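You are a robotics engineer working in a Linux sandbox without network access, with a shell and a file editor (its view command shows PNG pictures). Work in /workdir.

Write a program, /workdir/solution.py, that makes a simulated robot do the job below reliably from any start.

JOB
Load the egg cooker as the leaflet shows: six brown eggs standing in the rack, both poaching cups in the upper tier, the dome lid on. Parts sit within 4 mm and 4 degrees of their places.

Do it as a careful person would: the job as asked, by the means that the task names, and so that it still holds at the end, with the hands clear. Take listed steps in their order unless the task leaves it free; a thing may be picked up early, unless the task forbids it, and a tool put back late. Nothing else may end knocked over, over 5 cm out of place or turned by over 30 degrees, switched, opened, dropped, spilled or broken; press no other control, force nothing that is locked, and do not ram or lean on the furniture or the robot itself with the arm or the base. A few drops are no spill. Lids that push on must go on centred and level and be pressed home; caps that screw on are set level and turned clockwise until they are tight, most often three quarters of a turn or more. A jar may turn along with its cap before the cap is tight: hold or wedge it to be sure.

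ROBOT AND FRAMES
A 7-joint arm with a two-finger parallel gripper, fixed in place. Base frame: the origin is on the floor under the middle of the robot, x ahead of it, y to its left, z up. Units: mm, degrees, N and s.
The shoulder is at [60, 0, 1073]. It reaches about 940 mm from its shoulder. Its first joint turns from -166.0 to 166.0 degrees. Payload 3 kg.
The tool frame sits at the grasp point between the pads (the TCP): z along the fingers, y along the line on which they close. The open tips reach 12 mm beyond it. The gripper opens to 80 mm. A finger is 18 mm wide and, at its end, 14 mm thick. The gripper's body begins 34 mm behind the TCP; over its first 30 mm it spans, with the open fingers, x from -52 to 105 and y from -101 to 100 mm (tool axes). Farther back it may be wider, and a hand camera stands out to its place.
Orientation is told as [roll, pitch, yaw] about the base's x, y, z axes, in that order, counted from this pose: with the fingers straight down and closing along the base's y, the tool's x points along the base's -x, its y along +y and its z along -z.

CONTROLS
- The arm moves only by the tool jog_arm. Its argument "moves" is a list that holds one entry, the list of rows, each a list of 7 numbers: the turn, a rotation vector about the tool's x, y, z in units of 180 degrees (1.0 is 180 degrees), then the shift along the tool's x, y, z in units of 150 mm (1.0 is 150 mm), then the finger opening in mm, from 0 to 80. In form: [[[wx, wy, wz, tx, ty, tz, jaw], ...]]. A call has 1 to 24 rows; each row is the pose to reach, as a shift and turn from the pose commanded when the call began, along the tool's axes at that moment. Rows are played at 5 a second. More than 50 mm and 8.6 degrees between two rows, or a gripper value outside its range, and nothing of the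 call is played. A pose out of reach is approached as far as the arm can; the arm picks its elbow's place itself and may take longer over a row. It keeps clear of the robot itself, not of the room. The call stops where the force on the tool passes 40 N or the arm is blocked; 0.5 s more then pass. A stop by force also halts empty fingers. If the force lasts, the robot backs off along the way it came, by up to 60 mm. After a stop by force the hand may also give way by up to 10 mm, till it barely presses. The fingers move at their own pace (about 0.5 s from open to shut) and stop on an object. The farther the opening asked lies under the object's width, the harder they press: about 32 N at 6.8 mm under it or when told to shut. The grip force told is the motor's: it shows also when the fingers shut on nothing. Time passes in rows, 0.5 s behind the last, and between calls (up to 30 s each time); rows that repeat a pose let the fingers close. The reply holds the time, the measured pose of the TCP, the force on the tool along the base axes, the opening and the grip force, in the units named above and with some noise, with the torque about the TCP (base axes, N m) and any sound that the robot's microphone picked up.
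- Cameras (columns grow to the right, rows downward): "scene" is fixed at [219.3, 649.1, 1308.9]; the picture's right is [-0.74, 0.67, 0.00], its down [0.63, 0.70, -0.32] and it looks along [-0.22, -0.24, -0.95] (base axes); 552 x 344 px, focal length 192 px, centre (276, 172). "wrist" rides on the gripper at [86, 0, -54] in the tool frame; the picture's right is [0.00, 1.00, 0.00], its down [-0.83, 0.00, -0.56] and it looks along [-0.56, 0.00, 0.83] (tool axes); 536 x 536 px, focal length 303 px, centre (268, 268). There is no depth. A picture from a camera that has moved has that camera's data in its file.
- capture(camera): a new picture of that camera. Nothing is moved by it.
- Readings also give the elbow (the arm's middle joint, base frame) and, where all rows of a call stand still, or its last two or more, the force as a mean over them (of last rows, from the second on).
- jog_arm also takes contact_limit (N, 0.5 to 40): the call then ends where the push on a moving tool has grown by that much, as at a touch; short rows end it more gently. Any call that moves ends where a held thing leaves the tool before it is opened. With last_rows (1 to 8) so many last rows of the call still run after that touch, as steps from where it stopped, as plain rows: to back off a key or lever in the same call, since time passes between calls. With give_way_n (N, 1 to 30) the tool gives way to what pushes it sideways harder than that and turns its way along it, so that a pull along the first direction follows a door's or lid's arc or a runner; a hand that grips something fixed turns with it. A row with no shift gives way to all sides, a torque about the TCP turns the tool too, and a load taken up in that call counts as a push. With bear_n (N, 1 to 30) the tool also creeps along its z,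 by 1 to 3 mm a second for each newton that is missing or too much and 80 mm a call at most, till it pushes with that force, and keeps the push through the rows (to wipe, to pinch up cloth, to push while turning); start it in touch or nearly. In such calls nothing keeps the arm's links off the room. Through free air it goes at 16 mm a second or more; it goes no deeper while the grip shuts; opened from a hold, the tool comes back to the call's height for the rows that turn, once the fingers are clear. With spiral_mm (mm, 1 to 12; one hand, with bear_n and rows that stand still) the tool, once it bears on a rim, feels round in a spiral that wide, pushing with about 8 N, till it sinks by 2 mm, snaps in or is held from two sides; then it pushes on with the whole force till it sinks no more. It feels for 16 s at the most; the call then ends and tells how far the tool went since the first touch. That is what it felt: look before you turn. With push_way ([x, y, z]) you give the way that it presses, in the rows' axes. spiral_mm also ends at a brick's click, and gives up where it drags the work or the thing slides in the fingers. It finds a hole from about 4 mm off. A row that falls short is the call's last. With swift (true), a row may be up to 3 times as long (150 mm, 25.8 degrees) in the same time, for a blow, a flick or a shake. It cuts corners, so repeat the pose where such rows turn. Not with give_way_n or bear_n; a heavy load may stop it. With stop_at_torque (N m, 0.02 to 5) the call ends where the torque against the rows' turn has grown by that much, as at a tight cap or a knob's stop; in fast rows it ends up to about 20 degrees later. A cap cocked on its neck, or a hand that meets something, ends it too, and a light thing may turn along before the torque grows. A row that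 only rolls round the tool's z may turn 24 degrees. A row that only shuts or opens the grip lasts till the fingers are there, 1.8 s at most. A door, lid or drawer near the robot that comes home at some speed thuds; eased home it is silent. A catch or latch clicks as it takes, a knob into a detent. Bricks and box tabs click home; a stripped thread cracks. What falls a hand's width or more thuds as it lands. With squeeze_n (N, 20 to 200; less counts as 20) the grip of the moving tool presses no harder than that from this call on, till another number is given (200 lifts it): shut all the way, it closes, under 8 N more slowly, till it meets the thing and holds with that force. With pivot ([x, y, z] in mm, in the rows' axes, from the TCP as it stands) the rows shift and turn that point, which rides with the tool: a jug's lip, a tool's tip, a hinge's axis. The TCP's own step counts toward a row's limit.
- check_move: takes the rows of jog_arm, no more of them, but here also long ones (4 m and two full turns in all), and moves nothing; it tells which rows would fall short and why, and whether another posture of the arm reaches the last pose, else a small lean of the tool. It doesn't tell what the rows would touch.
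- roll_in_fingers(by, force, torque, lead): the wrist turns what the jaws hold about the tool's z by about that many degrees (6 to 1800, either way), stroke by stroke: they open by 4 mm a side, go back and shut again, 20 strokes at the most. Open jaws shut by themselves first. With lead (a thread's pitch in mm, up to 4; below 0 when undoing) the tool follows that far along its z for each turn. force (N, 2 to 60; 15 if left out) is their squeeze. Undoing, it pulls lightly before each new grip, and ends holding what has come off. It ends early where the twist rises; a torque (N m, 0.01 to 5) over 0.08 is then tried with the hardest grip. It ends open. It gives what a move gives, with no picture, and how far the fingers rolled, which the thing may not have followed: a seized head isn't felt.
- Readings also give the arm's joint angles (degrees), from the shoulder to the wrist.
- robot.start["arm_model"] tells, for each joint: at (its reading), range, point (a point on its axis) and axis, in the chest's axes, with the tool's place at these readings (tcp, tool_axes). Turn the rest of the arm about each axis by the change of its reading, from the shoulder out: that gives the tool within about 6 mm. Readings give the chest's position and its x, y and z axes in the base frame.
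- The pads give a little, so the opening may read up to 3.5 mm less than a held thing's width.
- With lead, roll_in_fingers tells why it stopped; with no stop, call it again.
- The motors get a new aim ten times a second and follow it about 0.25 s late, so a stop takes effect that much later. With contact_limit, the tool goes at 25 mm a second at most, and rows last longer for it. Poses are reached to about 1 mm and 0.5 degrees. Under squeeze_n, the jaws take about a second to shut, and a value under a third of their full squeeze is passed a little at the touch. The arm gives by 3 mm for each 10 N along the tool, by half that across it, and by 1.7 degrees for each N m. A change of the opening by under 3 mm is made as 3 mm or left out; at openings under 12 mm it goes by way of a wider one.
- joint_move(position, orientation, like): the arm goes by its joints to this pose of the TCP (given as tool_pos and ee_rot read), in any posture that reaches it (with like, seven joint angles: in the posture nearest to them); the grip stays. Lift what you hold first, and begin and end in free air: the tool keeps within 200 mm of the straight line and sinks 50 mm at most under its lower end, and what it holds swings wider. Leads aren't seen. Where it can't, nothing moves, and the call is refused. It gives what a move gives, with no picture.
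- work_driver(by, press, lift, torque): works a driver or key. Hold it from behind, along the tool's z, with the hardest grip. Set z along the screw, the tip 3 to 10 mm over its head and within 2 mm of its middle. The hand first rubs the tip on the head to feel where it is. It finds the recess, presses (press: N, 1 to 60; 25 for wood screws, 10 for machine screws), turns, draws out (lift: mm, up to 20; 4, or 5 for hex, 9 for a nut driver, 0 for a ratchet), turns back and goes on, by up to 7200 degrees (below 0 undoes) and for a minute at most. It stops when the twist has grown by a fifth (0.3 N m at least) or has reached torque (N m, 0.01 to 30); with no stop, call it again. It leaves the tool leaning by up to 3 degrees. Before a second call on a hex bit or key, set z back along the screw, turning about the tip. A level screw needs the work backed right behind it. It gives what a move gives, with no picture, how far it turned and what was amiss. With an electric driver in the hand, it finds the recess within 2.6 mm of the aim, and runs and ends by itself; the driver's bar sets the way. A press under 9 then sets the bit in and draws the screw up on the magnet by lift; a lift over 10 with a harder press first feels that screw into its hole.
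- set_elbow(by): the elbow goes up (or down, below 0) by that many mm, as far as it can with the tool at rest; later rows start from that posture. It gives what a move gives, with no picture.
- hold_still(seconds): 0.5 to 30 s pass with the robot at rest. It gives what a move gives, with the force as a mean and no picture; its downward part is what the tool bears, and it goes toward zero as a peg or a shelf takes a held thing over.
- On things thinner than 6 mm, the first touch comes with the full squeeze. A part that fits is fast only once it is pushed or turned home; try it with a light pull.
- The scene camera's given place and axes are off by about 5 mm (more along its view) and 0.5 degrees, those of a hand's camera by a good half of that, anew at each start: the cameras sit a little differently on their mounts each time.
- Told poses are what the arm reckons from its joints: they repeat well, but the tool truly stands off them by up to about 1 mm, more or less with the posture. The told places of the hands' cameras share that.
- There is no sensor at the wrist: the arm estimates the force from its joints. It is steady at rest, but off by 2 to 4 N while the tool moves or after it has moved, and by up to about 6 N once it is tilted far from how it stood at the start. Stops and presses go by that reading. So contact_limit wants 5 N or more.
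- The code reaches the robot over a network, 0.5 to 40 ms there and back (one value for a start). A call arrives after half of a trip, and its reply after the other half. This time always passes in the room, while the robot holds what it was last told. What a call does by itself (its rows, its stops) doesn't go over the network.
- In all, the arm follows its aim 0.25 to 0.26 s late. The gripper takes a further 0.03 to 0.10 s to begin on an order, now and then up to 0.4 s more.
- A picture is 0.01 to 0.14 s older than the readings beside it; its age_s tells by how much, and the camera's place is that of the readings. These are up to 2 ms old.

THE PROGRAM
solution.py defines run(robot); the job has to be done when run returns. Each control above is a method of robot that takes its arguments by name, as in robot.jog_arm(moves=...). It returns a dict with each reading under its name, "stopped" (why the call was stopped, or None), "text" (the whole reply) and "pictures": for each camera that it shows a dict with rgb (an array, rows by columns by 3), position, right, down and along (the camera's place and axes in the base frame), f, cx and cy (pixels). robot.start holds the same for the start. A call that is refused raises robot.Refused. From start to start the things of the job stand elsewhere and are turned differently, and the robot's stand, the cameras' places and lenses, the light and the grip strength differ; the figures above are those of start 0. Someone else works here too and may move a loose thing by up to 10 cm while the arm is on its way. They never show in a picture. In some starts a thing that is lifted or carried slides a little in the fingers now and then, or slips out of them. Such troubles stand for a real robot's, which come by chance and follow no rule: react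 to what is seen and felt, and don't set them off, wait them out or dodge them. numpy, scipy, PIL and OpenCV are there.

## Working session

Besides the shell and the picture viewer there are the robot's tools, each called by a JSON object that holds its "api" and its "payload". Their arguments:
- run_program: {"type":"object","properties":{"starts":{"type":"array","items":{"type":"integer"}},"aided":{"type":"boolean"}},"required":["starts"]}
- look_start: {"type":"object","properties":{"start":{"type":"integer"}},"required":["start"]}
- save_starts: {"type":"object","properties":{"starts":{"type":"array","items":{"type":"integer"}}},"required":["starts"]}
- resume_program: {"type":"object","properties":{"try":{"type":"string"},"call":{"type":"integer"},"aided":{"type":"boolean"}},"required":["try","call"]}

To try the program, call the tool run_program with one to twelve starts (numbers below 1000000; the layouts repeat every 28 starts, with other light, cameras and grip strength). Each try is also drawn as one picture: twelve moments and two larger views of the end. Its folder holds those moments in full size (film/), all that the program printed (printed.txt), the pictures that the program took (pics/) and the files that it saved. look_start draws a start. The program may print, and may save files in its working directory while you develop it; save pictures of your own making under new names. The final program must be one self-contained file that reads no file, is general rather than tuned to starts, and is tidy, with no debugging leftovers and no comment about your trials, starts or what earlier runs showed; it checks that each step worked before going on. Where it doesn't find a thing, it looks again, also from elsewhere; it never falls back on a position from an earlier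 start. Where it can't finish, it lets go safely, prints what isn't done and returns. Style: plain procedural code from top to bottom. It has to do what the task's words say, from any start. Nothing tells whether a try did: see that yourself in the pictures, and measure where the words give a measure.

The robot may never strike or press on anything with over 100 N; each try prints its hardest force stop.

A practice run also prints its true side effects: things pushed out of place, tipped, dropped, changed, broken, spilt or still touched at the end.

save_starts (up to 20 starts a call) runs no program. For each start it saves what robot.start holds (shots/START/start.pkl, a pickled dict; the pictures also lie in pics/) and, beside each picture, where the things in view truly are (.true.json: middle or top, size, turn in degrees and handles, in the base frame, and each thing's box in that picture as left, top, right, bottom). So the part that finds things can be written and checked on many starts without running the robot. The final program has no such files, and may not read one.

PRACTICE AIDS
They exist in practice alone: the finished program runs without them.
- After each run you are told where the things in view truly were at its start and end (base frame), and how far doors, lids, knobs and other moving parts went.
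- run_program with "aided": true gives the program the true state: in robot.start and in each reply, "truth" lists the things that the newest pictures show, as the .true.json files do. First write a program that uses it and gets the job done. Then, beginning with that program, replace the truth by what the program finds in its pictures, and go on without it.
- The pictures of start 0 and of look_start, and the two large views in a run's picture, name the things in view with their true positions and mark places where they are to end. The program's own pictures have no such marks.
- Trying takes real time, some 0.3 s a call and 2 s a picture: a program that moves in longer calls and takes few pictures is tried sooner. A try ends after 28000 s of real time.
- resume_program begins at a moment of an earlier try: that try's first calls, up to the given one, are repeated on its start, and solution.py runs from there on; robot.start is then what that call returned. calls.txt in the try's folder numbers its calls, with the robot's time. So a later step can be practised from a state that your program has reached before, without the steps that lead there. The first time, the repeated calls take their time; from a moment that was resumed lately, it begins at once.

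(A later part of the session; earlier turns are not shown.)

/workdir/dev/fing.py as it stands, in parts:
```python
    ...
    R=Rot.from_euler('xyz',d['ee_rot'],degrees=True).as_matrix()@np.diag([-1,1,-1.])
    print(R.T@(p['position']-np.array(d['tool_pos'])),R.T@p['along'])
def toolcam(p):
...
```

{"api": "run_program", "payload": {"starts": [1,2,3,4], "aided": true}}

```text
start 1: the program ran to its end; ended at 215 s after 189 calls; force stops 0; side effects: none; picture: runs/009_start1/film.png
truly, at the start (base frame, mm): egg cooker base middle [361.0, 582.0, 770.0], turned -42.0 degrees; egg rack middle [283.0, 850.0, 773.0], turned -34.0 degrees; brown egg middle [81.0, 742.0, 783.0], turned -47.0 degrees; brown egg middle [124.0, 697.0, 783.0], turned -47.0 degrees; brown egg middle [167.0, 653.0, 783.0], turned -47.0 degrees; brown egg middle [126.0, 785.0, 783.0], turned -47.0 degrees; brown egg middle [169.0, 740.0, 783.0], turned -47.0 degrees; brown egg middle [212.0, 696.0, 783.0], turned -47.0 degrees; upper tier middle [485.0, 383.0, 801.0], turned -28.0 degrees; poaching cup middle [574.0, 247.0, 762.0], turned -48.0 degrees; poaching cup middle [648.0, 314.0, 762.0], turned -48.0 degrees; dome lid middle [640.0, 522.0, 789.0], turned -48.0 degrees; pink egg holder middle [146.0, 719.0, 756.0], turned -46.0 degrees
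truly, at the end (base frame, mm): egg cooker base middle [361.0, 582.0, 770.0], turned -42.0 degrees; egg rack middle [361.0, 582.0, 809.0], turned -42.0 degrees; brown egg middle [372.0, 633.0, 807.0], turned -22.0 degrees; brown egg middle [411.0, 598.0, 807.0], turned -81.0 degrees; upper tier middle [361.0, 583.0, 845.0], turned -42.0 degrees; poaching cup middle [394.0, 553.0, 860.0], turned -115.0 degrees; poaching cup middle [328.0, 612.0, 860.0], turned -118.0 degrees; dome lid middle [361.0, 582.0, 903.0], turned -27.0 degrees; pink egg holder middle [145.0, 719.0, 756.0], turned -46.0 degrees; grey cutting board middle [218.0, 788.0, 744.0], turned -46.0 degrees; black cutting board middle [600.0, 412.0, 744.0], turned -48.0 degrees; egg cooker leaflet middle [596.0, 899.0, 873.0], turned -40.0 degrees
 [640.8, 521.5, 998.5] [-0.2, 24.9, -138.2] F [0.8, -1.5, -1.3] gap 31.0 23.6 None [37.2, 34.4, 5.6, 88.5, -4.9, 32.4, -177.2]
   T lift dome lid [640.0, 522.0, 965.0] -48.0 0 [923.0, 1006.0]
go 209.1 [ 361.  582. 1000.] -> [361.6, 581.8, 999.2] [0.2, 24.9, -117.3] F [2.0, 0.4, -1.1] gap 31.0 23.4 None [50.0, 14.3, 12.5, 120.3, -7.6, 20.9, -174.7]
   T high dome lid [361.0, 582.0, 965.0] -27.0 0 [923.0, 1007.0]
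go 210.2 [361. 582. 960.] -> [361.3, 582.3, 959.3] [0.0, 25.1, -117.4] F [2.0, 0.2, -0.9] gap 31.0 23.9 None [50.6, 18.5, 11.5, 121.3, -10.6, 15.8, -172.3]
   T over dome lid [361.0, 582.0, 925.0] -27.0 0 [884.0, 967.0]
go 212.4 [361. 582. 925.] -> [361.6, 582.6, 936.8] [-0.1, 25.1, -117.5] F [0.2, -1.2, 1.9] gap 31.0 23.3 stopped in row 8: the force on the tool changed by as much as was asked; the commanded pose now lies on the row's line, as far along as the tool got [51.1, 21.0, 10.7, 121.4, -12.4, 13.1, -170.9]
   T down dome lid [361.0, 582.0, 903.0] -27.0 0 [862.0, 944.0]
go 214.0 [361.  582.  936.8] -> [361.4, 582.1, 936.7] [-0.1, 25.1, -117.4] F [-0.5, -0.2, 2.3] gap 60.1 0.1 None [51.0, 20.9, 10.8, 121.5, -12.4, 13.1, -170.9]
go 214.9 [ 361.   582.  1016.8] -> [361.3, 581.9, 1016.5] [-0.1, 25.0, -117.4] F [1.8, -0.6, -0.7] gap 60.1 0.1 None [46.7, 12.9, 16.0, 119.8, -7.7, 22.9, -174.6]
   T placed egg cooker base [361.0, 582.0, 770.0] -42.0 0 [740.0, 800.0]
   T placed egg rack [361.0, 582.0, 809.0] -42.0 0 [784.0, 835.0]
   T placed brown egg [350.0, 532.0, 807.0] 13.0 2 [778.0, 836.0]
   T placed brown egg [312.0, 567.0, 807.0] -81.0 2 [778.0, 836.0]
   T placed brown egg [372.0, 633.0, 807.0] -22.0 1 [779.0, 836.0]
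   T placed brown egg [323.0, 618.0, 807.0] 39.0 1 [779.0, 836.0]
   T placed brown egg [411.0, 598.0, 807.0] -81.0 1 [779.0, 835.0]
   T placed brown egg [400.0, 547.0, 807.0] 39.0 0 [779.0, 835.0]
   T placed upper tier [361.0, 583.0, 845.0] -42.0 0 [792.0, 899.0]
   T placed poaching cup [394.0, 553.0, 860.0] -115.0 0 [846.0, 875.0]
   T placed poaching cup [328.0, 612.0, 860.0] -118.0 0 [846.0, 875.0]
   T placed dome lid [361.0, 582.0, 903.0] -27.0 0 [862.0, 944.0]
   T placed pink egg holder [145.0, 719.0, 756.0] -46.0 0 [748.0, 764.0]
   T placed grey cutting board [218.0, 788.0, 744.0] -46.0 0 [740.0, 748.0]
   T placed black cutting board [600.0, 412.0, 744.0] -48.0 0 [740.0, 748.0]
   T placed egg cooker leaflet [596.0, 899.0, 873.0] -40.0 0 [740.0, 1005.0]

start 2: the program ran to its end; ended at 111 s after 95 calls; force stops 0; side effects: cooker egg1 is still touched; picture: runs/009_start2/film.png
truly, at the start (base frame, mm): egg cooker base middle [408.0, 613.0, 770.0], turned -38.0 degrees; egg rack middle [274.0, 834.0, 773.0], turned -35.0 degrees; brown egg middle [71.0, 728.0, 783.0], turned -47.0 degrees; brown egg middle [114.0, 683.0, 783.0], turned -48.0 degrees; brown egg middle [156.0, 637.0, 783.0], turned -48.0 degrees; brown egg middle [116.0, 770.0, 783.0], turned -47.0 degrees; brown egg middle [159.0, 725.0, 783.0], turned -47.0 degrees; brown egg middle [201.0, 680.0, 783.0], turned -47.0 degrees; upper tier middle [510.0, 365.0, 801.0], turned -22.0 degrees; poaching cup middle [612.0, 239.0, 762.0], turned -42.0 degrees; poaching cup middle [679.0, 313.0, 762.0], turned -42.0 degrees; dome lid middle [650.0, 519.0, 789.0], turned -42.0 degrees; black cutting board middle [621.0, 406.0, 744.0], turned -42.0 degrees
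truly, at the end (base frame, mm): egg cooker base middle [408.0, 613.0, 770.0], turned -38.0 degrees; egg rack middle [407.0, 614.0, 809.0], turned -38.0 degrees; brown egg middle [68.0, 728.0, 783.0], turned -48.0 degrees; brown egg middle [110.0, 683.0, 884.0], turned -48.0 degrees; brown egg middle [414.0, 666.0, 807.0], turned -18.0 degrees; brown egg middle [366.0, 646.0, 807.0], turned 40.0 degrees; brown egg middle [455.0, 633.0, 807.0], turned -79.0 degrees; brown egg middle [448.0, 582.0, 807.0], turned -139.0 degrees; upper tier middle [510.0, 365.0, 801.0], turned -22.0 degrees; poaching cup middle [612.0, 239.0, 762.0], turned -42.0 degrees; poaching cup middle [679.0, 313.0, 762.0], turned -42.0 degrees; dome lid middle [650.0, 519.0, 789.0], turned -42.0 degrees; pink egg holder middle [132.0, 704.0, 756.0], turned -47.0 degrees; grey cutting board middle [209.0, 772.0, 744.0], turned -47.0 degrees
.4, 40.9, 0.2, 86.1, -0.2, 52.9, -112.0]
go 95.5 [367. 645. 825.] -> [366.7, 644.9, 824.8] [-0.1, 0.0, 177.2] F [0.1, 2.7, 3.1] gap 39.6 18.0 None [65.1, 46.7, -0.6, 85.7, 0.7, 47.6, -113.0]
   egg {'name': 'brown egg', 'centre': [365.0, 645.0, 824.0], 'size': [42.0, 42.0, 56.0], 'yaw': 40.0, 'tilt': 1, 'foot_top_z': [795.0, 852.0]}
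go 97.7 [367. 645. 800.] -> [367.4, 645.0, 808.1] [0.0, 0.0, 177.2] F [-1.1, 3.0, 3.8] gap 39.6 18.0 stopped in row 8: the force on the tool changed by as much as was asked; the commanded pose now lies on the row's line, as far along as the tool got [64.8, 48.6, -0.3, 85.0, 0.4, 46.4, -112.8]
   egg {'name': 'brown egg', 'centre': [366.0, 646.0, 807.0], 'size': [42.0, 42.0, 56.0], 'yaw': 40.0, 'tilt': 1, 'foot_top_z': [778.0, 836.0]}
go 99.3 [367.  645.  808.1] -> [367.3, 645.1, 808.1] [0.0, 0.0, 177.2] F [-1.1, 3.6, 3.2] gap 48.4 0.1 None [64.8, 48.6, -0.3, 85.0, 0.4, 46.4, -112.8]
go 100.6 [367.  645.  823.1] -> [367.3, 645.0, 822.8] [0.0, 0.0, 177.2] F [0.3, 0.7, 2.0] gap 48.4 0.2 None [64.7, 47.0, -0.2, 85.4, 0.2, 47.5, -112.7]
go 101.5 [367.  645.  898.1] -> [366.6, 644.6, 898.0] [0.0, 0.0, 177.1] F [0.0, 1.6, 2.2] gap 48.4 0.2 None [64.0, 39.9, 0.7, 85.9, -0.6, 54.2, -112.3]
   egg {'name': 'brown egg', 'centre': [366.0, 646.0, 807.0], 'size': [42.0, 42.0, 56.0], 'yaw': 40.0, 'tilt': 1, 'foot_top_z': [779.0, 836.0]}
go 104.5 [114. 683. 900.] -> [114.3, 683.0, 900.2] [-0.2, 0.0, 86.8] F [1.4, 1.8, 2.0] gap 48.4 0.1 None [96.2, 35.4, -12.6, 94.4, 9.1, 51.3, -6.6]
go 105.4 [114. 683. 850.] -> [113.8, 683.3, 850.1] [-0.1, 0.0, 86.9] F [0.8, 1.7, 3.0] gap 54.6 0.0 None [95.1, 40.0, -11.1, 94.5, 9.6, 46.4, -7.0]
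   egg {'name': 'brown egg', 'centre': [111.0, 683.0, 783.0], 'size': [42.0, 42.0, 56.0], 'yaw': -48.0, 'tilt': 2, 'foot_top_z': [754.0, 812.0]}
go 106.5 [111. 683. 820.] -> [110.9, 682.6, 819.7] [-0.1, 0.1, 86.9] F [-0.6, 0.6, 2.3] gap 54.6 0.0 None [95.8, 43.2, -11.5, 94.3, 11.2, 43.8, -7.7]
go 107.6 [111. 683. 784.] -> [110.9, 682.3, 784.3] [-0.1, 0.0, 86.9] F [-1.2, 2.4, 3.2] gap 54.6 0.1 None [95.0, 47.0, -10.5, 93.3, 11.5, 40.8, -7.8]
go 109.9 [111. 683. 784.] -> [110.9, 682.3, 784.3] [-0.1, 0.0, 86.9] F [-1.4, 2.7, 3.3] gap 39.6 17.8 None [95.0, 47.0, -10.5, 93.3, 11.5, 40.8, -7.8]
go 111.0 [111. 683. 885.] -> [110.9, 682.1, 884.7] [-0.1, 0.1, 86.9] F [-0.4, 1.4, 1.5] gap 39.6 17.5 None [96.6, 36.6, -12.7, 94.9, 9.7, 49.7, -6.8]
Error KeyError('time_s')

start 3: the program ran to its end; ended at 207 s after 189 calls; force stops 0; side effects: none; picture: runs/009_start3/film.png
truly, at the start (base frame, mm): egg cooker base middle [378.0, 590.0, 770.0], turned -44.0 degrees; egg rack middle [297.0, 855.0, 773.0], turned -34.0 degrees; brown egg middle [95.0, 747.0, 783.0], turned -47.0 degrees; brown egg middle [138.0, 702.0, 783.0], turned -47.0 degrees; brown egg middle [181.0, 657.0, 783.0], turned -47.0 degrees; brown egg middle [140.0, 790.0, 783.0], turned -47.0 degrees; brown egg middle [183.0, 745.0, 783.0], turned -47.0 degrees; brown egg middle [226.0, 700.0, 783.0], turned -47.0 degrees; upper tier middle [508.0, 357.0, 801.0], turned -19.0 degrees; poaching cup middle [618.0, 237.0, 762.0], turned -39.0 degrees; poaching cup middle [680.0, 315.0, 762.0], turned -39.0 degrees; dome lid middle [638.0, 519.0, 789.0], turned -39.0 degrees; pink egg holder middle [161.0, 723.0, 756.0], turned -46.0 degrees
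truly, at the end (base frame, mm): egg cooker base middle [378.0, 590.0, 770.0], turned -44.0 degrees; egg rack middle [378.0, 590.0, 809.0], turned -44.0 degrees; brown egg middle [391.0, 641.0, 807.0], turned -24.0 degrees; brown egg middle [428.0, 605.0, 807.0], turned -84.0 degrees; upper tier middle [378.0, 591.0, 845.0], turned -44.0 degrees; poaching cup middle [410.0, 560.0, 860.0], turned -105.0 degrees; poaching cup middle [346.0, 621.0, 860.0], turned -109.0 degrees; dome lid middle [378.0, 591.0, 903.0], turned -19.0 degrees; pink egg holder middle [159.0, 723.0, 756.0], turned -46.0 degrees; grey cutting board middle [233.0, 792.0, 744.0], turned -46.0 degrees; black cutting board middle [617.0, 404.0, 744.0], turned -39.0 degrees; egg cooker leaflet middle [649.0, 871.0, 873.0], turned -44.0 degrees
8.  519. 1000.] -> [638.0, 519.0, 999.6] [0.1, 24.9, -138.0] F [1.3, -0.5, -0.6] gap 31.0 22.2 None [42.8, 33.4, -1.0, 89.7, 0.9, 32.0, -180.6]
   T lift dome lid [638.0, 519.0, 966.0] -39.0 0 [924.0, 1007.0]
go 200.7 [ 378.  590. 1000.] -> [376.9, 590.7, 999.6] [0.1, 25.1, -118.3] F [1.4, 0.0, 0.2] gap 31.0 22.1 None [58.0, 16.2, 3.8, 117.3, -2.8, 21.5, -177.9]
   T high dome lid [377.0, 591.0, 966.0] -19.0 0 [924.0, 1007.0]
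go 201.8 [378. 590. 960.] -> [377.3, 590.3, 959.7] [0.2, 25.2, -118.1] F [0.4, 0.2, -0.2] gap 31.0 22.0 None [57.7, 20.1, 3.9, 118.3, -4.3, 16.6, -176.9]
   T over dome lid [378.0, 590.0, 926.0] -19.0 0 [884.0, 967.0]
go 204.1 [378. 590. 925.] -> [378.0, 590.5, 936.7] [0.2, 25.2, -118.2] F [0.6, 0.4, 5.1] gap 31.0 22.0 stopped in row 9: the force on the tool changed by as much as was asked; the commanded pose now lies on the row's line, as far along as the tool got [57.3, 22.6, 4.1, 118.4, -5.4, 13.9, -176.1]
   T down dome lid [378.0, 591.0, 903.0] -19.0 0 [862.0, 944.0]
go 205.6 [378.  590.  936.7] -> [378.0, 590.5, 936.8] [0.2, 25.2, -118.1] F [1.4, 1.9, 2.2] gap 60.0 0.1 None [57.3, 22.6, 4.1, 118.4, -5.3, 13.9, -176.2]
go 206.6 [ 378.   590.  1016.7] -> [377.9, 590.2, 1016.6] [0.2, 25.1, -118.1] F [2.1, 0.7, 1.6] gap 60.0 0.1 None [54.8, 14.8, 7.0, 116.6, -4.2, 23.7, -177.2]
   T placed egg cooker base [378.0, 590.0, 770.0] -44.0 0 [740.0, 800.0]
   T placed egg rack [378.0, 590.0, 809.0] -44.0 0 [784.0, 835.0]
   T placed brown egg [365.0, 540.0, 807.0] 10.0 2 [778.0, 836.0]
   T placed brown egg [328.0, 576.0, 807.0] -83.0 2 [778.0, 836.0]
   T placed brown egg [391.0, 641.0, 807.0] -24.0 1 [779.0, 836.0]
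   T placed brown egg [340.0, 626.0, 807.0] 37.0 1 [779.0, 835.0]
   T placed brown egg [428.0, 605.0, 807.0] -84.0 1 [779.0, 835.0]
   T placed brown egg [415.0, 554.0, 807.0] 36.0 0 [779.0, 835.0]
   T placed upper tier [378.0, 591.0, 845.0] -44.0 0 [792.0, 899.0]
   T placed poaching cup [410.0, 560.0, 860.0] -105.0 0 [846.0, 875.0]
   T placed poaching cup [346.0, 621.0, 860.0] -109.0 0 [846.0, 875.0]
   T placed dome lid [378.0, 591.0, 903.0] -19.0 0 [862.0, 944.0]
   T placed pink egg holder [159.0, 723.0, 756.0] -46.0 0 [748.0, 764.0]
   T placed grey cutting board [233.0, 792.0, 744.0] -46.0 0 [740.0, 748.0]
   T placed black cutting board [617.0, 404.0, 744.0] -39.0 0 [740.0, 748.0]
   T placed egg cooker leaflet [649.0, 871.0, 873.0] -44.0 0 [740.0, 1005.0]

start 4: the program ran to its end; ended at 10 s after 5 calls; force stops 0; side effects: none; picture: runs/009_start4/film.png
truly, at the start (base frame, mm): egg cooker base middle [385.0, 612.0, 770.0], turned -45.0 degrees; egg rack middle [277.0, 855.0, 773.0], turned -28.0 degrees; brown egg middle [87.0, 726.0, 783.0], turned -41.0 degrees; brown egg middle [135.0, 687.0, 783.0], turned -41.0 degrees; brown egg middle [182.0, 647.0, 783.0], turned -41.0 degrees; brown egg middle [127.0, 774.0, 783.0], turned -41.0 degrees; brown egg middle [175.0, 734.0, 783.0], turned -41.0 degrees; brown egg middle [222.0, 694.0, 783.0], turned -41.0 degrees; upper tier middle [491.0, 390.0, 801.0], turned -25.0 degrees; poaching cup middle [587.0, 260.0, 762.0], turned -45.0 degrees; poaching cup middle [657.0, 331.0, 762.0], turned -45.0 degrees; dome lid middle [637.0, 539.0, 789.0], turned -45.0 degrees; black cutting board middle [604.0, 427.0, 744.0], turned -45.0 degrees
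truly, at the end (base frame, mm): egg cooker base middle [385.0, 612.0, 770.0], turned -45.0 degrees; egg rack middle [257.0, 834.0, 773.0], turned -27.0 degrees; brown egg middle [127.0, 774.0, 783.0], turned -41.0 degrees; upper tier middle [491.0, 390.0, 801.0], turned -25.0 degrees; poaching cup middle [587.0, 260.0, 762.0], turned -45.0 degrees; poaching cup middle [657.0, 331.0, 762.0], turned -45.0 degrees; dome lid middle [637.0, 539.0, 789.0], turned -45.0 degrees; grey cutting board middle [219.0, 787.0, 744.0], turned -40.0 degrees; pink egg holder middle [155.0, 710.0, 756.0], turned -40.0 degrees; egg cooker leaflet middle [640.0, 863.0, 873.0], turned -43.0 degrees
go 4.6 [ 300.  500. 1050.] -> [299.9, 500.0, 1050.0] [-9.8, -0.2, 150.1] F [-0.3, 1.2, 1.4] gap 79.9 0.0 None [59.8, -2.1, 4.6, 127.1, -0.6, 45.2, -85.2]
go 7.6 [ 330.  540. 1080.] -> [330.3, 539.6, 1079.8] [0.2, 33.9, -120.1] F [-1.3, 0.6, 1.0] gap 79.9 0.0 None [60.3, -2.1, 2.8, 132.9, -7.0, 15.4, -170.6]
go 10.1 [277. 855. 850.] -> [276.4, 854.1, 848.9] [0.2, 33.7, -104.1] F [-0.7, 2.3, -0.1] gap 50.0 0.0 None [71.9, 69.4, 6.7, 53.1, -11.2, 24.3, -174.7]
Error KeyError('time_s')
```

```bash
cd /workdir; for r in runs/009_start*; do [ -f $r/printed.txt ] || continue; echo == $r; grep -E "MOVED|Error" $r/printed.txt | head -8; grep "None" -v $r/printed.txt | grep "^go" | grep -v "changed by as much" | cut -c1-200;  grep "^   egg" $r/printed.txt | python3 -c "
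import sys,ast
print([ast.literal_eval(l[7:])['tilt'] for l in sys.stdin])"; grep "T placed" $r/printed.txt | tail -15 | grep -E "base|rack|tier|cup|lid" | cut -c12-; done
```

```text
== runs/009_start1
[2, 2, 2, 2, 2, 2, 2, 2, 2, 2, 2, 2, 2, 2, 2, 2, 2, 2, 2, 1, 2, 2, 2, 2, 2, 2, 2, 2, 2, 2]
 egg rack [361.0, 582.0, 809.0] -42.0 0 [784.0, 835.0]
 upper tier [361.0, 583.0, 845.0] -42.0 0 [792.0, 899.0]
 poaching cup [394.0, 553.0, 860.0] -115.0 0 [846.0, 875.0]
 poaching cup [328.0, 612.0, 860.0] -118.0 0 [846.0, 875.0]
 dome lid [361.0, 582.0, 903.0] -27.0 0 [862.0, 944.0]
== runs/009_start2
Error KeyError('time_s')
[2, 2, 2, 2, 1, 2, 2, 2, 2, 2, 2, 3, 2, 2, 2, 2, 2, 1, 1, 1, 2]
 egg rack [407.0, 614.0, 809.0] -38.0 0 [784.0, 835.0]
== runs/009_start3
[2, 2, 2, 2, 2, 2, 2, 1, 1, 1, 2, 2, 2, 2, 2, 2, 2, 2, 2, 1, 2, 2, 2, 2, 2, 2, 2, 2, 2, 2]
 egg rack [378.0, 590.0, 809.0] -44.0 0 [784.0, 835.0]
 upper tier [378.0, 591.0, 845.0] -44.0 0 [792.0, 899.0]
 poaching cup [410.0, 560.0, 860.0] -105.0 0 [846.0, 875.0]
 poaching cup [346.0, 621.0, 860.0] -109.0 0 [846.0, 875.0]
 dome lid [378.0, 591.0, 903.0] -19.0 0 [862.0, 944.0]
== runs/009_start4
Error KeyError('time_s')
[]
```

```bash
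cd /workdir; cat > dev/p1_head.py <<'E'
"""Load the egg cooker as its leaflet shows: rack, six eggs, upper tier, two cups, lid.

Units are mm, degrees and N. A pose is a pair (point, axes) in the base frame; a part's
origin is the middle of its foot, an egg's is its middle.
"""
from types import SimpleNamespace

import cv2
import numpy as np
from scipy.ndimage import map_coordinates, maximum_filter
from scipy.optimize import least_squares
from scipy.spatial.transform import Rotation

UP = np.array([0.0, 0.0, 1.0])
HAND_DOWN = np.diag([-1.0, 1.0, -1.0])

# Round edges of the parts: distance from the axis, bearing, radius, height of the top edge,
# height of the lower edge (None where it doesn't show), +1 for a rim or -1 for a hole.
EDGES = {
    "base": [(0, 0, 94.7, 60, None, 1), (0, 0, 74.9, 43.8, None, -1)],
    "rack": [(0, 0, 80, 4, None, 1)]
    + [(52, a, 16, 4, None, -1) for a in range(0, 360, 60)]
    + [(r, a, 3.5, 4, None, -1) for r in (24, 68) for a in range(30, 360, 60)],
    "tier": [(0, 0, 87.7, 71, None, 1)]
    + [(44, a, 25.5, 70, None, -1) for a in (0, 180)]
    + [(r, a + b, 3, 70, None, -1) for a in (90, 270)
       for r, b in ((40, 0), (62, 0), (56.5, 22.9), (56.5, -22.9))],
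    "cup": [(0, 0, 29, 29, 15, 1)],
    "lid": [(0, 0, 15.6, 79.3, None, 1), (0, 0, 89, 2, 2, 1)],
}
EGG_RADIUS, EGG_HALF_LENGTH, EGG_TAPER = 21.0, 28.0, 0.1
REPEAT = {"rack": 60, "tier": 180}  # the turn after which a part looks the same

state = SimpleNamespace(mount=np.zeros(6))


# ---------------------------------------------------------------- geometry

def turn(vector):
    return Rotation.from_rotvec(vector, degrees=True).as_matrix()


def turn_of(axes):
    return Rotation.from_matrix(axes).as_rotvec(degrees=True)


def yawed(angle):
    return turn(UP * angle)


def heading(angle):
    return yawed(angle)[:, 0]


def bearing(vector):
    return np.degrees(np.arctan2(vector[1], vector[0]))


def wrapped(angle, period=360):
    return (angle + period / 2) % period - period / 2


def apart(a, b):
    return np.hypot(a[0] - b[0], a[1] - b[1])


def at_height(point, z):
    return np.array([point[0], point[1], z])


def yaw_of(pose):
    axes = pose[1]
    return bearing((axes[0, 0] + axes[1, 1], axes[1, 0] - axes[0, 1]))


def tilt_of(pose):
    return np.degrees(np.arccos(np.clip(pose[1][2, 2], -1, 1)))


def joined(a, b):
    return a[0] + a[1] @ b[0], a[1] @ b[1]


def inverse(pose):
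    return -pose[1].T @ pose[0], pose[1].T


def unit(vectors):
    return vectors / (np.linalg.norm(vectors, axis=-1, keepdims=True) + 1e-9)

E
cat > dev/p2_vision.py <<'E'

# ---------------------------------------------------------------- pictures

def make_shot(picture, gap=None):
    """A picture with its camera; gap is the finger opening if it is the hand's camera."""
    shot = SimpleNamespace(
        rgb=cv2.GaussianBlur(picture["rgb"].astype(np.float32), (0, 0), 0.6),
        told=(np.array(picture["position"], float),
              np.array([picture["right"], picture["down"], picture["along"]], float).T),
        focal=picture["f"], centre=np.array([picture["cx"], picture["cy"]]) - 0.5,
        on_hand=gap is not None)
    shot.clear = np.zeros(shot.rgb.shape[:2], np.uint8)
    shot.clear[3:-3, 3:-3] = 1
    if shot.on_hand:
        hide_hand(shot, gap)
    return shot


def hide_hand(shot, gap):
    """Strike the fingers and the gripper's body out of a picture of the hand's camera."""
    axes = np.array([[0, 1, 0], [-0.827, 0, -0.562], [-0.562, 0, 0.827]]).T
    blocks = [[(x, side * (gap / 2 + y), z) for x in (-11, 11) for y, z in section]
              for side in (-1, 1)
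              for section in ([(-2, 13), (17, 13), (17, -8), (-2, -8)],
                              [(6, -2), (18, -2), (30, -20), (30, -45), (6, -45)])]
    blocks.append([(9, y, z) for y in (-90, 90) for z in (-30, -60)])
    for block in blocks:
        seen = (np.array(block) - (86, 0, -54)) @ axes
        corners = seen[:, :2] / seen[:, 2:] * shot.focal + shot.centre
        cv2.fillConvexPoly(shot.clear, cv2.convexHull(corners.astype(np.int32)), 0)


def camera(shot):
    return joined(shot.told, (state.mount[:3], turn(state.mount[3:]))) if shot.on_hand else shot.told


def project(shot, points):
    eye, axes = camera(shot)
    seen = (points - eye) @ axes
    return seen[..., :2] / np.maximum(seen[..., 2:], 1) * shot.focal + shot.centre


def rays(shot, pixels):
    flat = (np.asarray(pixels, float) - shot.centre) / shot.focal
    return np.concatenate([flat, np.ones_like(flat[..., :1])], -1) @ camera(shot)[1].T


def sample(image, pixels, mode="nearest"):
    if image.ndim == 3:
        return np.stack([sample(image[..., k], pixels) for k in range(3)], -1)
    return map_coordinates(image, [pixels[..., 1], pixels[..., 0]], order=1, mode=mode)


def tone(kind, rgb):
    """A measure that is higher on the part than around it, in light and in shadow."""
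    red, green, blue = np.moveaxis(rgb, -1, 0)
    if kind in ("base", "lid"):
        return (green - red) / (green + red + 20)
    if kind in ("rack", "tier"):
        return 0.5 * np.log(rgb.min(-1) + 15)
    return (red - blue) / (red + blue + 20)


# ---------------------------------------------------------------- outlines and their fit

def egg_point(normals):
    """The points of the egg's shell that have these normals."""
    angle = np.linspace(-np.pi / 2, np.pi / 2, 181)
    radius = np.cos(angle) * (1 - EGG_TAPER * np.sin(angle))
    radius, height = radius * EGG_RADIUS / radius.max(), EGG_HALF_LENGTH * np.sin(angle)
    slope = np.arctan2(-np.gradient(radius), np.gradient(height))
    wanted = np.arcsin(np.clip(normals[:, 2], -1, 1))
    return np.c_[unit(normals[:, :2]) * np.interp(wanted, slope, radius)[:, None],
                 np.interp(wanted, slope, height)]


def outline(kind, pose, eye):
    """Points of a part's outline seen from the eye, and the way out of the part at each."""
    eye = pose[1].T @ (eye - pose[0])
    if kind == "egg":
        toward = unit(eye)
        side = unit(np.cross(toward, (0.3, 0.1, 0.9)))
        angle = np.linspace(0, 2 * np.pi, 120, endpoint=False)[:, None]
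        around = np.cos(angle) * side + np.sin(angle) * np.cross(toward, side)
        normals = around
        for _ in range(3):
            sine = (egg_point(normals) * normals).sum(1, keepdims=True) / np.linalg.norm(eye)
            sine = np.minimum(sine, 0.9)
            normals = around * np.sqrt(1 - sine ** 2) + toward * sine
        return egg_point(normals), normals
    points, normals = [], []
    for offset, direction, radius, top, bottom, side in EDGES[kind]:
        angle = np.linspace(0, 2 * np.pi, int(10 + 1.6 * radius), endpoint=False)
        radial = np.c_[np.cos(angle), np.sin(angle), 0 * angle]
        ring = offset * heading(direction) + radius * radial + top * UP
        wall_shows = side * (radial * unit(eye - ring)).sum(1)
        keep = wall_shows < (0.3 if kind == "base" and side < 0 else 0.12)
        if bottom is not None:
            ring[wall_shows > 0, 2], keep = bottom, np.full(len(ring), True)
        across = unit(np.cross(ring - eye, np.cross(UP, radial)))
        across *= np.sign((across * radial).sum(1, keepdims=True)) * side
        points.append(ring[keep])
        normals.append(across[keep])
    return np.vstack(points), np.vstack(normals)


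def match_edges(kind, pose, shot, reach, covered):
    """For each outline point in view: the picture's edge within reach (px) across the outline."""
    eye, axes = camera(shot)
    points, normals = outline(kind, pose, eye)
    placed = pose[0] + points @ pose[1].T
    pixels = project(shot, placed)
    shown = sample(shot.clear, pixels, "constant") > 0.5
    if covered:
        shown &= ~covered(shot, placed, pixels)
    points, pixels = points[shown], pixels[shown]
    across = unit((normals[shown] @ pose[1].T @ axes)[:, :2])
    steps = np.arange(-reach - 2.5, reach + 2.6, 0.25)
    colours = sample(shot.rgb, pixels[:, None] + steps[:, None] * across[:, None])
    level, steps = tone(kind, colours), steps[4:-4]
    drop = level[:, :-8] - level[:, 8:]
    best = (drop * (np.abs(steps) <= reach) * (1 - 0.3 * np.abs(steps) / reach)).argmax(1)
    change = np.linalg.norm(colours[:, 2:-6] - colours[:, 6:-2], axis=-1)
    change *= np.abs(steps - steps[best, None]) <= 1.5
    weight = np.maximum(change - 0.5 * change.max(1, keepdims=True), 0) + 1e-9
    found = drop[np.arange(len(best)), best] > 0.035
    edges = pixels + across * ((weight * steps).sum(1) / weight.sum(1))[:, None]
    return SimpleNamespace(shot=shot, points=points[found], edges=edges[found],
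                           across=across[found], shown=len(points))


def fit(kind, pose, shots, slack=(30, 30, 10, 0.01, 0.01, 20), reach=6, covered=None,
        calibrate=False):
    """Lay a part's outline on the pictures' edges.

    slack tells how far the pose may be off (shift and turn, base axes) and reach how far an
    edge is sought (px). With calibrate the hand camera's mount is fitted too. Returns the pose
    and the share of the outline in view that lies on an edge.
    """
    slack = np.r_[slack, 0.3, (6, 6, 8, 0.5, 0.5, 0.5) if calibrate else ()]
    change, share = np.zeros(len(slack)), 0.0

    def changed(values):
        if calibrate:
            state.mount = values[7:].copy()
        return pose[0] + values[:3], turn(values[3:6]) @ pose[1]

    def misses(values):
        point, axes = changed(values)
        return np.concatenate([
            ((project(m.shot, point + m.points @ axes.T) - m.edges) * m.across).sum(1) + values[6]
            for m in matches])

    for width in (reach, reach, reach * 0.6, 3, 2, 2):
        matches = [match_edges(kind, changed(change), s, max(width, 2), covered) for s in shots]
        if sum(len(m.points) for m in matches) < 15:
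            return pose, 0.0
        scale = max(width / 5, 0.4)
        for _ in range(2):
            weight = 1 / np.hypot(scale, misses(change))
            change = least_squares(lambda v: np.r_[misses(v) * weight * 0.4, v / slack],
                                   change, x_scale=slack, max_nfev=4).x
        share = (np.abs(misses(change)) < 0.9).sum() / max(sum(m.shown for m in matches), 40)
    return changed(change), share

E
cat > dev/lib.py <<'E'
import glob, json, re, ast, os
for f in sorted(glob.glob('/workdir/dev/p[123]_*.py')): exec(compile(open(f).read(),f,'exec'))
def rundir(run): return glob.glob(f'/workdir/runs/{run}*')[0]
def load(run,n,gap=80,cam='wrist'):
    f=f'{rundir(run)}/pics/{n:03d}_{cam}.png'
    d=json.load(open(f[:-4]+'.json')); d['rgb']=cv2.imread(f)[:,:,::-1].copy(); s=make_shot(d,gap if cam=='wrist' else None); s.raw=d['rgb']; s.n=n; return s
def nums(run): return sorted(int(os.path.basename(f)[:3]) for f in glob.glob(rundir(run)+'/pics/*_wrist.png'))
def P(x,y,z,a=0): return np.array([x,y,z],float),yawed(a)
def fmt(r):
    p,s=r if np.ndim(r[1])==0 else (r,0); t=p[1][:,2]
    return '[%.1f %.1f %.1f] yaw %.1f tilt (%.1f %.1f) share %.2f'%(*p[0],yaw_of(p),np.degrees(t[0]),np.degrees(t[1]),s)
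def draw(shot,items,sc=1.5,covered=None):
    im=cv2.resize(shot.raw[:,:,::-1],None,fx=sc,fy=sc,interpolation=cv2.INTER_CUBIC)
    cl=cv2.resize(shot.clear,im.shape[1::-1]); im[cv2.Canny(cl*255,10,20)>0]=(255,0,255)
    for kind,pose in items:
        m=match_edges(kind,pose,shot,2,covered); pts,_=outline(kind,pose,camera(shot)[0])
        for u in project(shot,pose[0]+pts@pose[1].T): cv2.circle(im,tuple(int(x) for x in np.clip((u+.5)*sc,-9,3000)),1,(0,0,255),-1)
        u=project(shot,pose[0]+m.points@pose[1].T); ok=np.abs(((u-m.edges)*m.across).sum(1))<.9
        for q in u[ok]: cv2.circle(im,tuple(int(x) for x in (q+.5)*sc),1,(0,255,0),-1)
    cv2.putText(im,str(shot.n),(5,18),0,.6,(0,255,255),2)
    return im
def sheet(ims,cols,out='/workdir/dev/m.png'):
    h=max(i.shape[0] for i in ims);w=max(i.shape[1] for i in ims)
    ims=[cv2.copyMakeBorder(i,0,h-i.shape[0],0,w-i.shape[1],0) for i in ims]
    while len(ims)%cols: ims.append(np.zeros_like(ims[0]))
    cv2.imwrite(out,np.vstack([np.hstack(ims[i:i+cols]) for i in range(0,len(ims),cols)]))
E
cat > dev/t1.py <<'E'
exec(open('/workdir/dev/lib.py').read())
import time
L=lambda *n:[load('005',k) for k in n]
for kind,pose,v in (('base',P(404,612,740),(3,8,12,15,17)),('base',P(404,612,740),(3,6,8,12,17)),('tier',P(497,385,748,-27),(40,45,49,54)),('tier',P(497,385,748,-27),(40,45,49,52,54))):
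    t=time.time(); r=fit(kind,pose,L(*v),reach=10,calibrate=True); print(kind,fmt(r),state.mount.round(2),time.time()-t)
F=(30,30,10,5,5,20)
for kind,pose,v in (('base',P(404,612,740),(3,8,12,15,17,19)),('rack',P(274,855,748,-28),(21,24,26,31)),('cup',P(588,252,748),(56,59,61,64)),('lid',P(648,528,748),(66,68,71,73))):
    for n in v: print(kind,n,fmt(fit(kind,pose,L(n),F)))
    print(' all',fmt(fit(kind,pose,L(*v),F)))
eggs=[(85,726),(132,686),(180,646),(124,773),(172,733),(219,694)]
for EGG_TAPER in (0.06,.1,.13,.16):
    r=[fit('egg',P(*e,783),L(31,33,36,38),(5,5,5,5,5,.01)) for e in eggs]; print(EGG_TAPER,np.mean([x[1] for x in r]),fmt(r[2]))
EGG_TAPER=.1
r=[fit('egg',P(*e,783),L(31,33,36,38),(5,5,5,5,5,.01)) for e in eggs]
for x in r: print(fmt(x))
sheet([draw(s,[('egg',x[0]) for x in r]) for s in L(33,38)],2)
E
python3 dev/t1.py
```

```text
base [402.9 611.8 740.5] yaw -2.1 tilt (0.0 0.0) share 0.96 [ 0.87  0.17 -6.94  0.29 -0.09 -0.02] 0.4595756530761719
base [402.8 611.7 740.7] yaw -0.6 tilt (0.0 0.0) share 0.98 [-0.32 -1.24 -7.32 -0.07  0.2  -0.49] 0.3714630603790283
tier [495.7 385.0 748.2] yaw -26.7 tilt (-0.0 -0.0) share 0.97 [ 0.75 -0.13 -7.38  0.22 -0.07 -0.11] 0.4463374614715576
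tier [495.7 384.9 748.4] yaw -26.8 tilt (-0.0 -0.0) share 0.97 [ 1.   -0.04 -7.57  0.23 -0.14 -0.09] 0.6487715244293213
base 3 [402.6 611.4 740.7] yaw -0.0 tilt (0.3 0.2) share 0.99
base 8 [402.6 611.4 741.2] yaw -0.1 tilt (-0.0 0.4) share 1.00
base 12 [402.7 612.0 740.7] yaw 0.1 tilt (0.3 -0.3) share 1.00
base 15 [403.1 611.9 740.6] yaw -0.6 tilt (0.0 0.1) share 0.91
base 17 [402.1 611.5 741.5] yaw 0.1 tilt (2.2 1.1) share 0.96
base 19 [402.9 611.5 741.3] yaw 0.0 tilt (-1.7 -2.3) share 1.00
 all [402.8 611.6 740.9] yaw -0.3 tilt (0.1 0.1) share 0.96
rack 21 [272.7 854.0 749.2] yaw -28.0 tilt (0.1 -0.4) share 1.00
rack 24 [273.1 854.0 749.3] yaw -28.0 tilt (0.1 -0.2) share 1.00
rack 26 [273.2 853.9 749.3] yaw -28.1 tilt (-0.1 -0.3) share 0.97
rack 31 [272.4 854.2 749.3] yaw -28.1 tilt (0.1 -0.2) share 0.97
 all [272.9 854.1 749.0] yaw -28.0 tilt (0.1 -0.3) share 0.99
cup 56 [586.5 250.4 749.9] yaw -0.4 tilt (2.5 3.5) share 0.88
cup 59 [586.4 252.9 747.8] yaw 1.2 tilt (0.2 -4.1) share 0.80
cup 61 [587.6 251.3 750.0] yaw -0.0 tilt (-0.2 0.0) share 1.00
cup 64 [586.6 251.3 750.4] yaw 0.0 tilt (1.0 0.6) share 1.00
 all [587.3 251.4 749.6] yaw -0.1 tilt (0.1 0.3) share 0.96
lid 66 [647.7 527.2 749.9] yaw -0.0 tilt (-1.4 -0.7) share 0.52
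lid 68 [647.4 527.4 751.3] yaw 0.2 tilt (0.4 -2.0) share 0.46
lid 71 [646.0 528.0 756.6] yaw -1.1 tilt (0.9 -0.8) share 0.45
lid 73 [647.0 527.5 749.3] yaw -0.0 tilt (0.1 -0.4) share 0.26
 all [647.3 527.2 749.4] yaw -0.2 tilt (-0.1 -0.2) share 0.39
0.06 0.8545138888888889 [178.3 645.9 781.9] yaw 0.0 tilt (1.7 4.1) share 0.93
0.1 0.8829861111111112 [178.3 645.9 782.6] yaw 0.0 tilt (1.4 3.5) share 0.93
0.13 0.9003472222222221 [178.3 645.9 783.1] yaw 0.0 tilt (1.1 3.1) share 0.94
0.16 0.9020833333333335 [178.2 645.9 783.6] yaw 0.0 tilt (0.8 2.9) share 0.95
[83.1 725.6 783.2] yaw -0.0 tilt (-0.1 3.8) share 0.88
[130.6 685.8 782.8] yaw -0.0 tilt (1.3 4.2) share 0.90
[178.3 645.9 782.6] yaw 0.0 tilt (1.4 3.5) share 0.93
[123.0 773.1 783.1] yaw -0.0 tilt (0.2 4.0) share 0.85
[170.6 733.3 782.8] yaw 0.0 tilt (0.8 6.4) share 0.87
[218.2 693.4 783.0] yaw 0.0 tilt (0.6 4.3) share 0.87
```

View /workdir/dev/m.png

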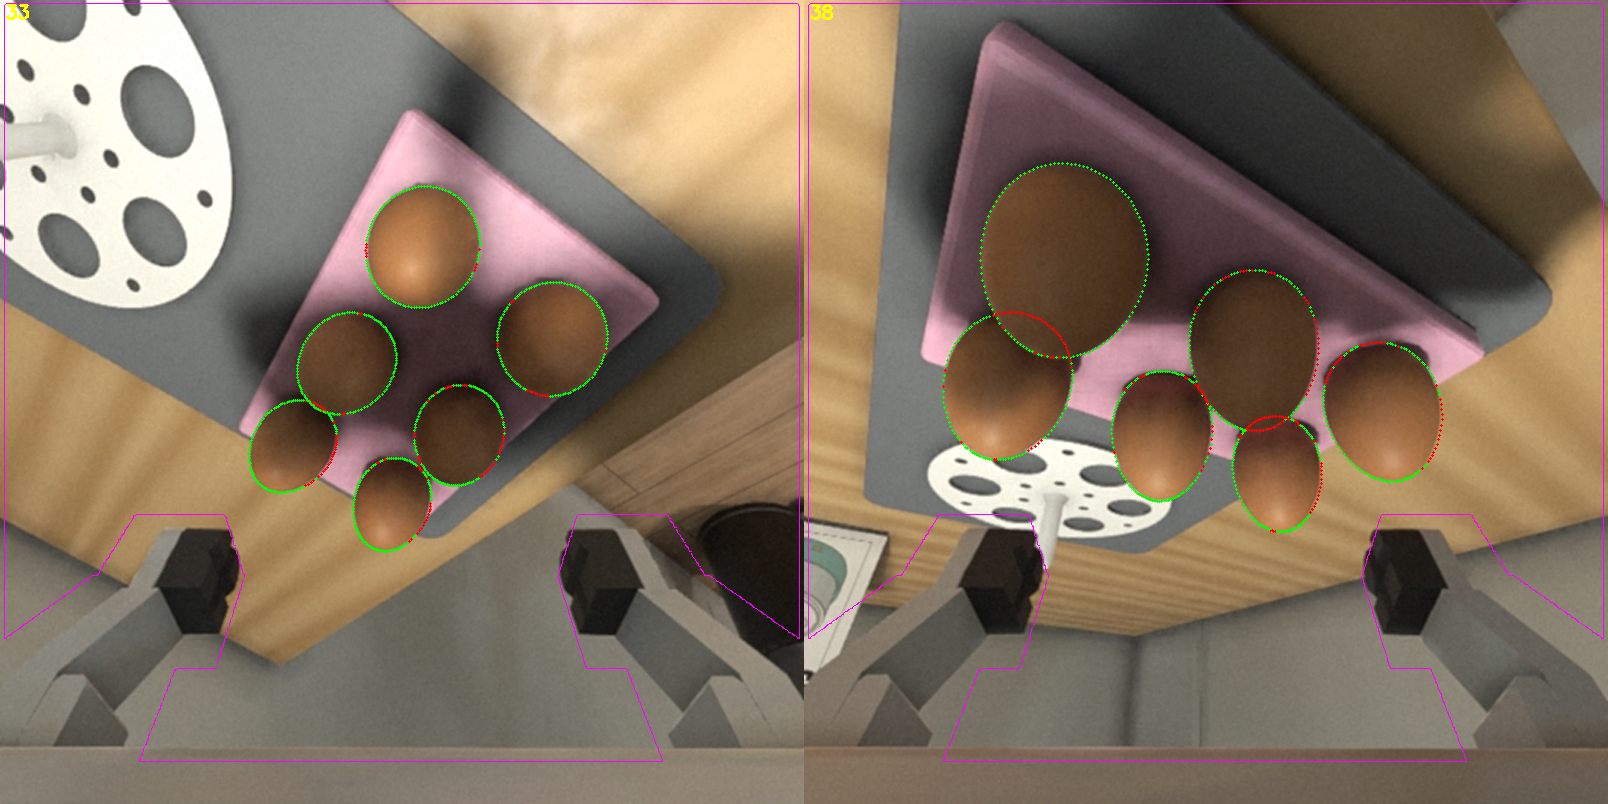

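```bash
cd /workdir; python3 - <<'E'
s=open('dev/p2_vision.py').read()
a=s.index('    angle = np.linspace(-np.pi / 2'); b=s.index('def outline')
s=s[:a]+'''    angle = np.arccos(np.clip(normals[:, 2:], -1, 1))
    order = np.arange(len(EGG_SHAPE))
    reach = np.cos(angle * order) @ EGG_SHAPE
    slope = -np.sin(angle * order) @ (EGG_SHAPE * order)
    along = np.c_[unit(normals[:, :2]) * np.cos(angle), -np.sin(angle)]
    return normals * reach[:, None] + along * slope[:, None]


'''+s[b:]
open('dev/p2_vision.py','w').write(s)
s=open('dev/p1_head.py').read()
s=s.replace("EGG_RADIUS, EGG_HALF_LENGTH, EGG_TAPER = 21.0, 28.0, 0.1","# How far the egg's shell reaches in a direction, as a cosine series in the angle from its tip.\nEGG_SHAPE = np.array([24.6, -0.7, 3.5, 0.7, -0.1, 0.0, 0.0])")
open('dev/p1_head.py','w').write(s)
E
cat > dev/t2.py <<'E'
exec(open('/workdir/dev/lib.py').read())
import pickle
data=[]
for run,b,by in (('009_start1',(361,582),-42),('009_start3',(378,590),-44)):
    N=nums(run)
    # order: start, survey, rack(pre,lift,over,down,placed), then 5 per egg
    eg=[N[7+5*i:12+5*i] for i in range(6)]
    state.mount=np.zeros(6)
    rs=[load(run,n,48) for n in [N[6]]+[e[4] for e in eg[:5]]+[e[2] for e in eg[:3]]]
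    r=fit('rack',P(*b,784,by),rs,(5,5,5,1,1,2),reach=10,calibrate=True); print(run,fmt(r),state.mount.round(2))
    rack=r[0]
    eggs=[(rack[0]+52*heading(by+60*i)+23*UP,np.eye(3)) for i in range(6)]
    for i in range(5):
        shots=[load(run,n,48) for j in range(i,6) for n in ([eg[j][4]] if j==i else [eg[j][2],eg[j][4]])]+[load(run,N[37],48)]
        data.append([state.mount.copy(),eggs[i],shots,rack[0][2]+4,eggs,i])
def cover(zp,eggs,i):
    def f(shot,placed,pixels):
        bad=placed[:,2]<zp+4
        eye=camera(shot)[0]; d=unit(placed-eye)
        for j,e in enumerate(eggs):
            if j!=i:
                for dz in (-5,7):
                    v=e[0]+dz*UP-eye; bad|=np.linalg.norm(np.cross(d,v),axis=1)<23
        if True: bad|=(pixels[:,1]>310)&(np.abs(pixels[:,0]-268)<70)
        return bad
    return f
for it in range(4):
    M=[]
    for d in data:
        state.mount=d[0]; r=fit('egg',d[1],d[2],(5,5,5,5,5,.01),reach=4,covered=cover(*d[3:])); d[1]=r[0]
        if it==3: print(fmt(r))
        for s in d[2]:
            eye,axes=camera(s); pts,nr=outline('egg',d[1],eye); m=match_edges('egg',d[1],s,2,cover(*d[3:]))
            if len(m.points)<5: continue
            k=[np.abs(pts-p).sum(1).argmin() for p in m.points]
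            placed=d[1][0]+m.points@d[1][1].T; miss=((project(s,placed)-m.edges)*m.across).sum(1); sc=s.focal/((placed-eye)@axes[:,2])
            nw=nr[k]@d[1][1].T; ang=np.arccos(nr[k][:,2])
            A=np.zeros((len(k),7+5*len(data)+1)); A[:,:7]=np.cos(ang[:,None]*np.arange(7)); j=7+5*[id(x) for x in data].index(id(d))
            A[:,j:j+3]=nw; A[:,j+3:j+5]=np.cross(placed-d[1][0],nw)[:,:2]; A*=sc[:,None]; A[:,-1]=1
            M.append(np.c_[A,-miss])
    M=np.vstack(M); w=1/np.hypot(.4,M[:,-1]); C=np.zeros((2,M.shape[1])); C[0,[1,3,5]]=1e3; C[0,-1]=-1e3*EGG_SHAPE[[1,3,5]].sum(); C[1,-2]=30
    Q=np.vstack([M*w[:,None],C]); x=np.linalg.lstsq(Q[:,:-1],Q[:,-1],rcond=None)[0]; EGG_SHAPE=EGG_SHAPE+x[:7]; print(EGG_SHAPE.round(3),x[-1],np.median(np.abs(M[:,-1])),len(M))
a=np.linspace(0,np.pi,181); p=egg_point(np.c_[np.sin(a),0*a,np.cos(a)]); print(p[0],p[-1],p[p[:,0].argmax()])
E
python3 dev/t2.py
```

```text
009_start1 [361.8 583.0 785.1] yaw -42.3 tilt (0.4 -0.2) share 0.60 [ 0.92  1.58 -5.63  0.02 -0.18 -0.15]
009_start3 [377.2 591.1 785.2] yaw -44.2 tilt (0.0 -0.2) share 0.56 [ 0.27  0.12 -0.58  0.28 -0.48  0.31]
[23.775 -1.646  2.412  1.531 -0.436  0.114  0.042] -0.0679749679443089 0.6233667763102464 4947
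[ 2.2741e+01 -2.8510e+00  9.3400e-01  2.5450e+00 -9.6600e-01  3.0700e-01
  2.0000e-03] -0.08208452106916489 0.5216510580706432 5103
[22.777 -2.853  0.948  2.541 -1.04   0.313 -0.028] -0.07865260701470134 0.5085904070471556 5337
[400.1 548.3 813.3] yaw -0.0 tilt (0.3 1.0) share 0.76
[411.7 599.4 813.5] yaw 0.1 tilt (3.5 3.2) share 0.69
[372.7 634.5 813.3] yaw 0.0 tilt (-0.3 4.3) share 0.83
[322.4 618.9 812.9] yaw 0.0 tilt (-2.3 4.0) share 0.83
[311.0 568.0 814.2] yaw 0.0 tilt (-0.6 -0.9) share 0.88
[414.3 555.3 813.5] yaw -0.0 tilt (-0.2 3.0) share 0.72
[427.1 605.1 814.2] yaw 0.0 tilt (0.8 0.3) share 0.68
[389.7 641.8 813.4] yaw 0.0 tilt (-1.3 3.5) share 0.87
[339.2 627.4 813.6] yaw -0.0 tilt (-1.3 1.6) share 0.82
[326.9 576.6 814.4] yaw 0.0 tilt (0.8 -0.7) share 0.97
[22.928 -2.739  1.158  2.445 -0.995  0.294 -0.031] -0.08270788421017242 0.4805205478648234 5285
[ 0.         0.        23.0599136] [ 2.82402552e-15  0.00000000e+00 -2.30599136e+01] [20.80691368  0.         -8.60498745]
```

```bash
cd /workdir; cat > dev/t3.py <<'E'
exec(open('/workdir/dev/lib.py').read())
run='009_start1'; N=nums(run); eg=[N[7+5*i:12+5*i] for i in range(6)]
state.mount=np.array([ 0.92,1.58,-5.63,0.02,-0.18,-0.15])
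ims=[]
for n in [eg[2][2],eg[2][4],eg[4][2],eg[4][4],eg[5][4],N[37]]:
    s=load(run,n,44); r=fit('rack',P(361.8,583,785,-42),[s],(3,3,3,.3,.3,2)); print(fmt(r))
    ims.append(draw(s,[('rack',r[0])]+[('egg',(r[0][0]+52*heading(-42+60*i)+23*UP,np.eye(3))) for i in range(2)],1.1))
sheet(ims,3)
E
python3 dev/t3.py
```

```text
[361.7 583.1 785.2] yaw -42.3 tilt (0.3 -0.3) share 0.63
[361.3 582.9 785.5] yaw -42.1 tilt (0.3 -0.1) share 0.77
[361.0 582.9 785.1] yaw -42.3 tilt (-0.1 -0.0) share 0.52
[360.5 583.8 786.0] yaw -42.4 tilt (-0.1 -0.3) share 0.56
[361.5 582.8 784.8] yaw -42.4 tilt (0.3 0.0) share 0.52
[361.4 583.2 785.6] yaw -42.4 tilt (0.0 0.0) share 0.53
```

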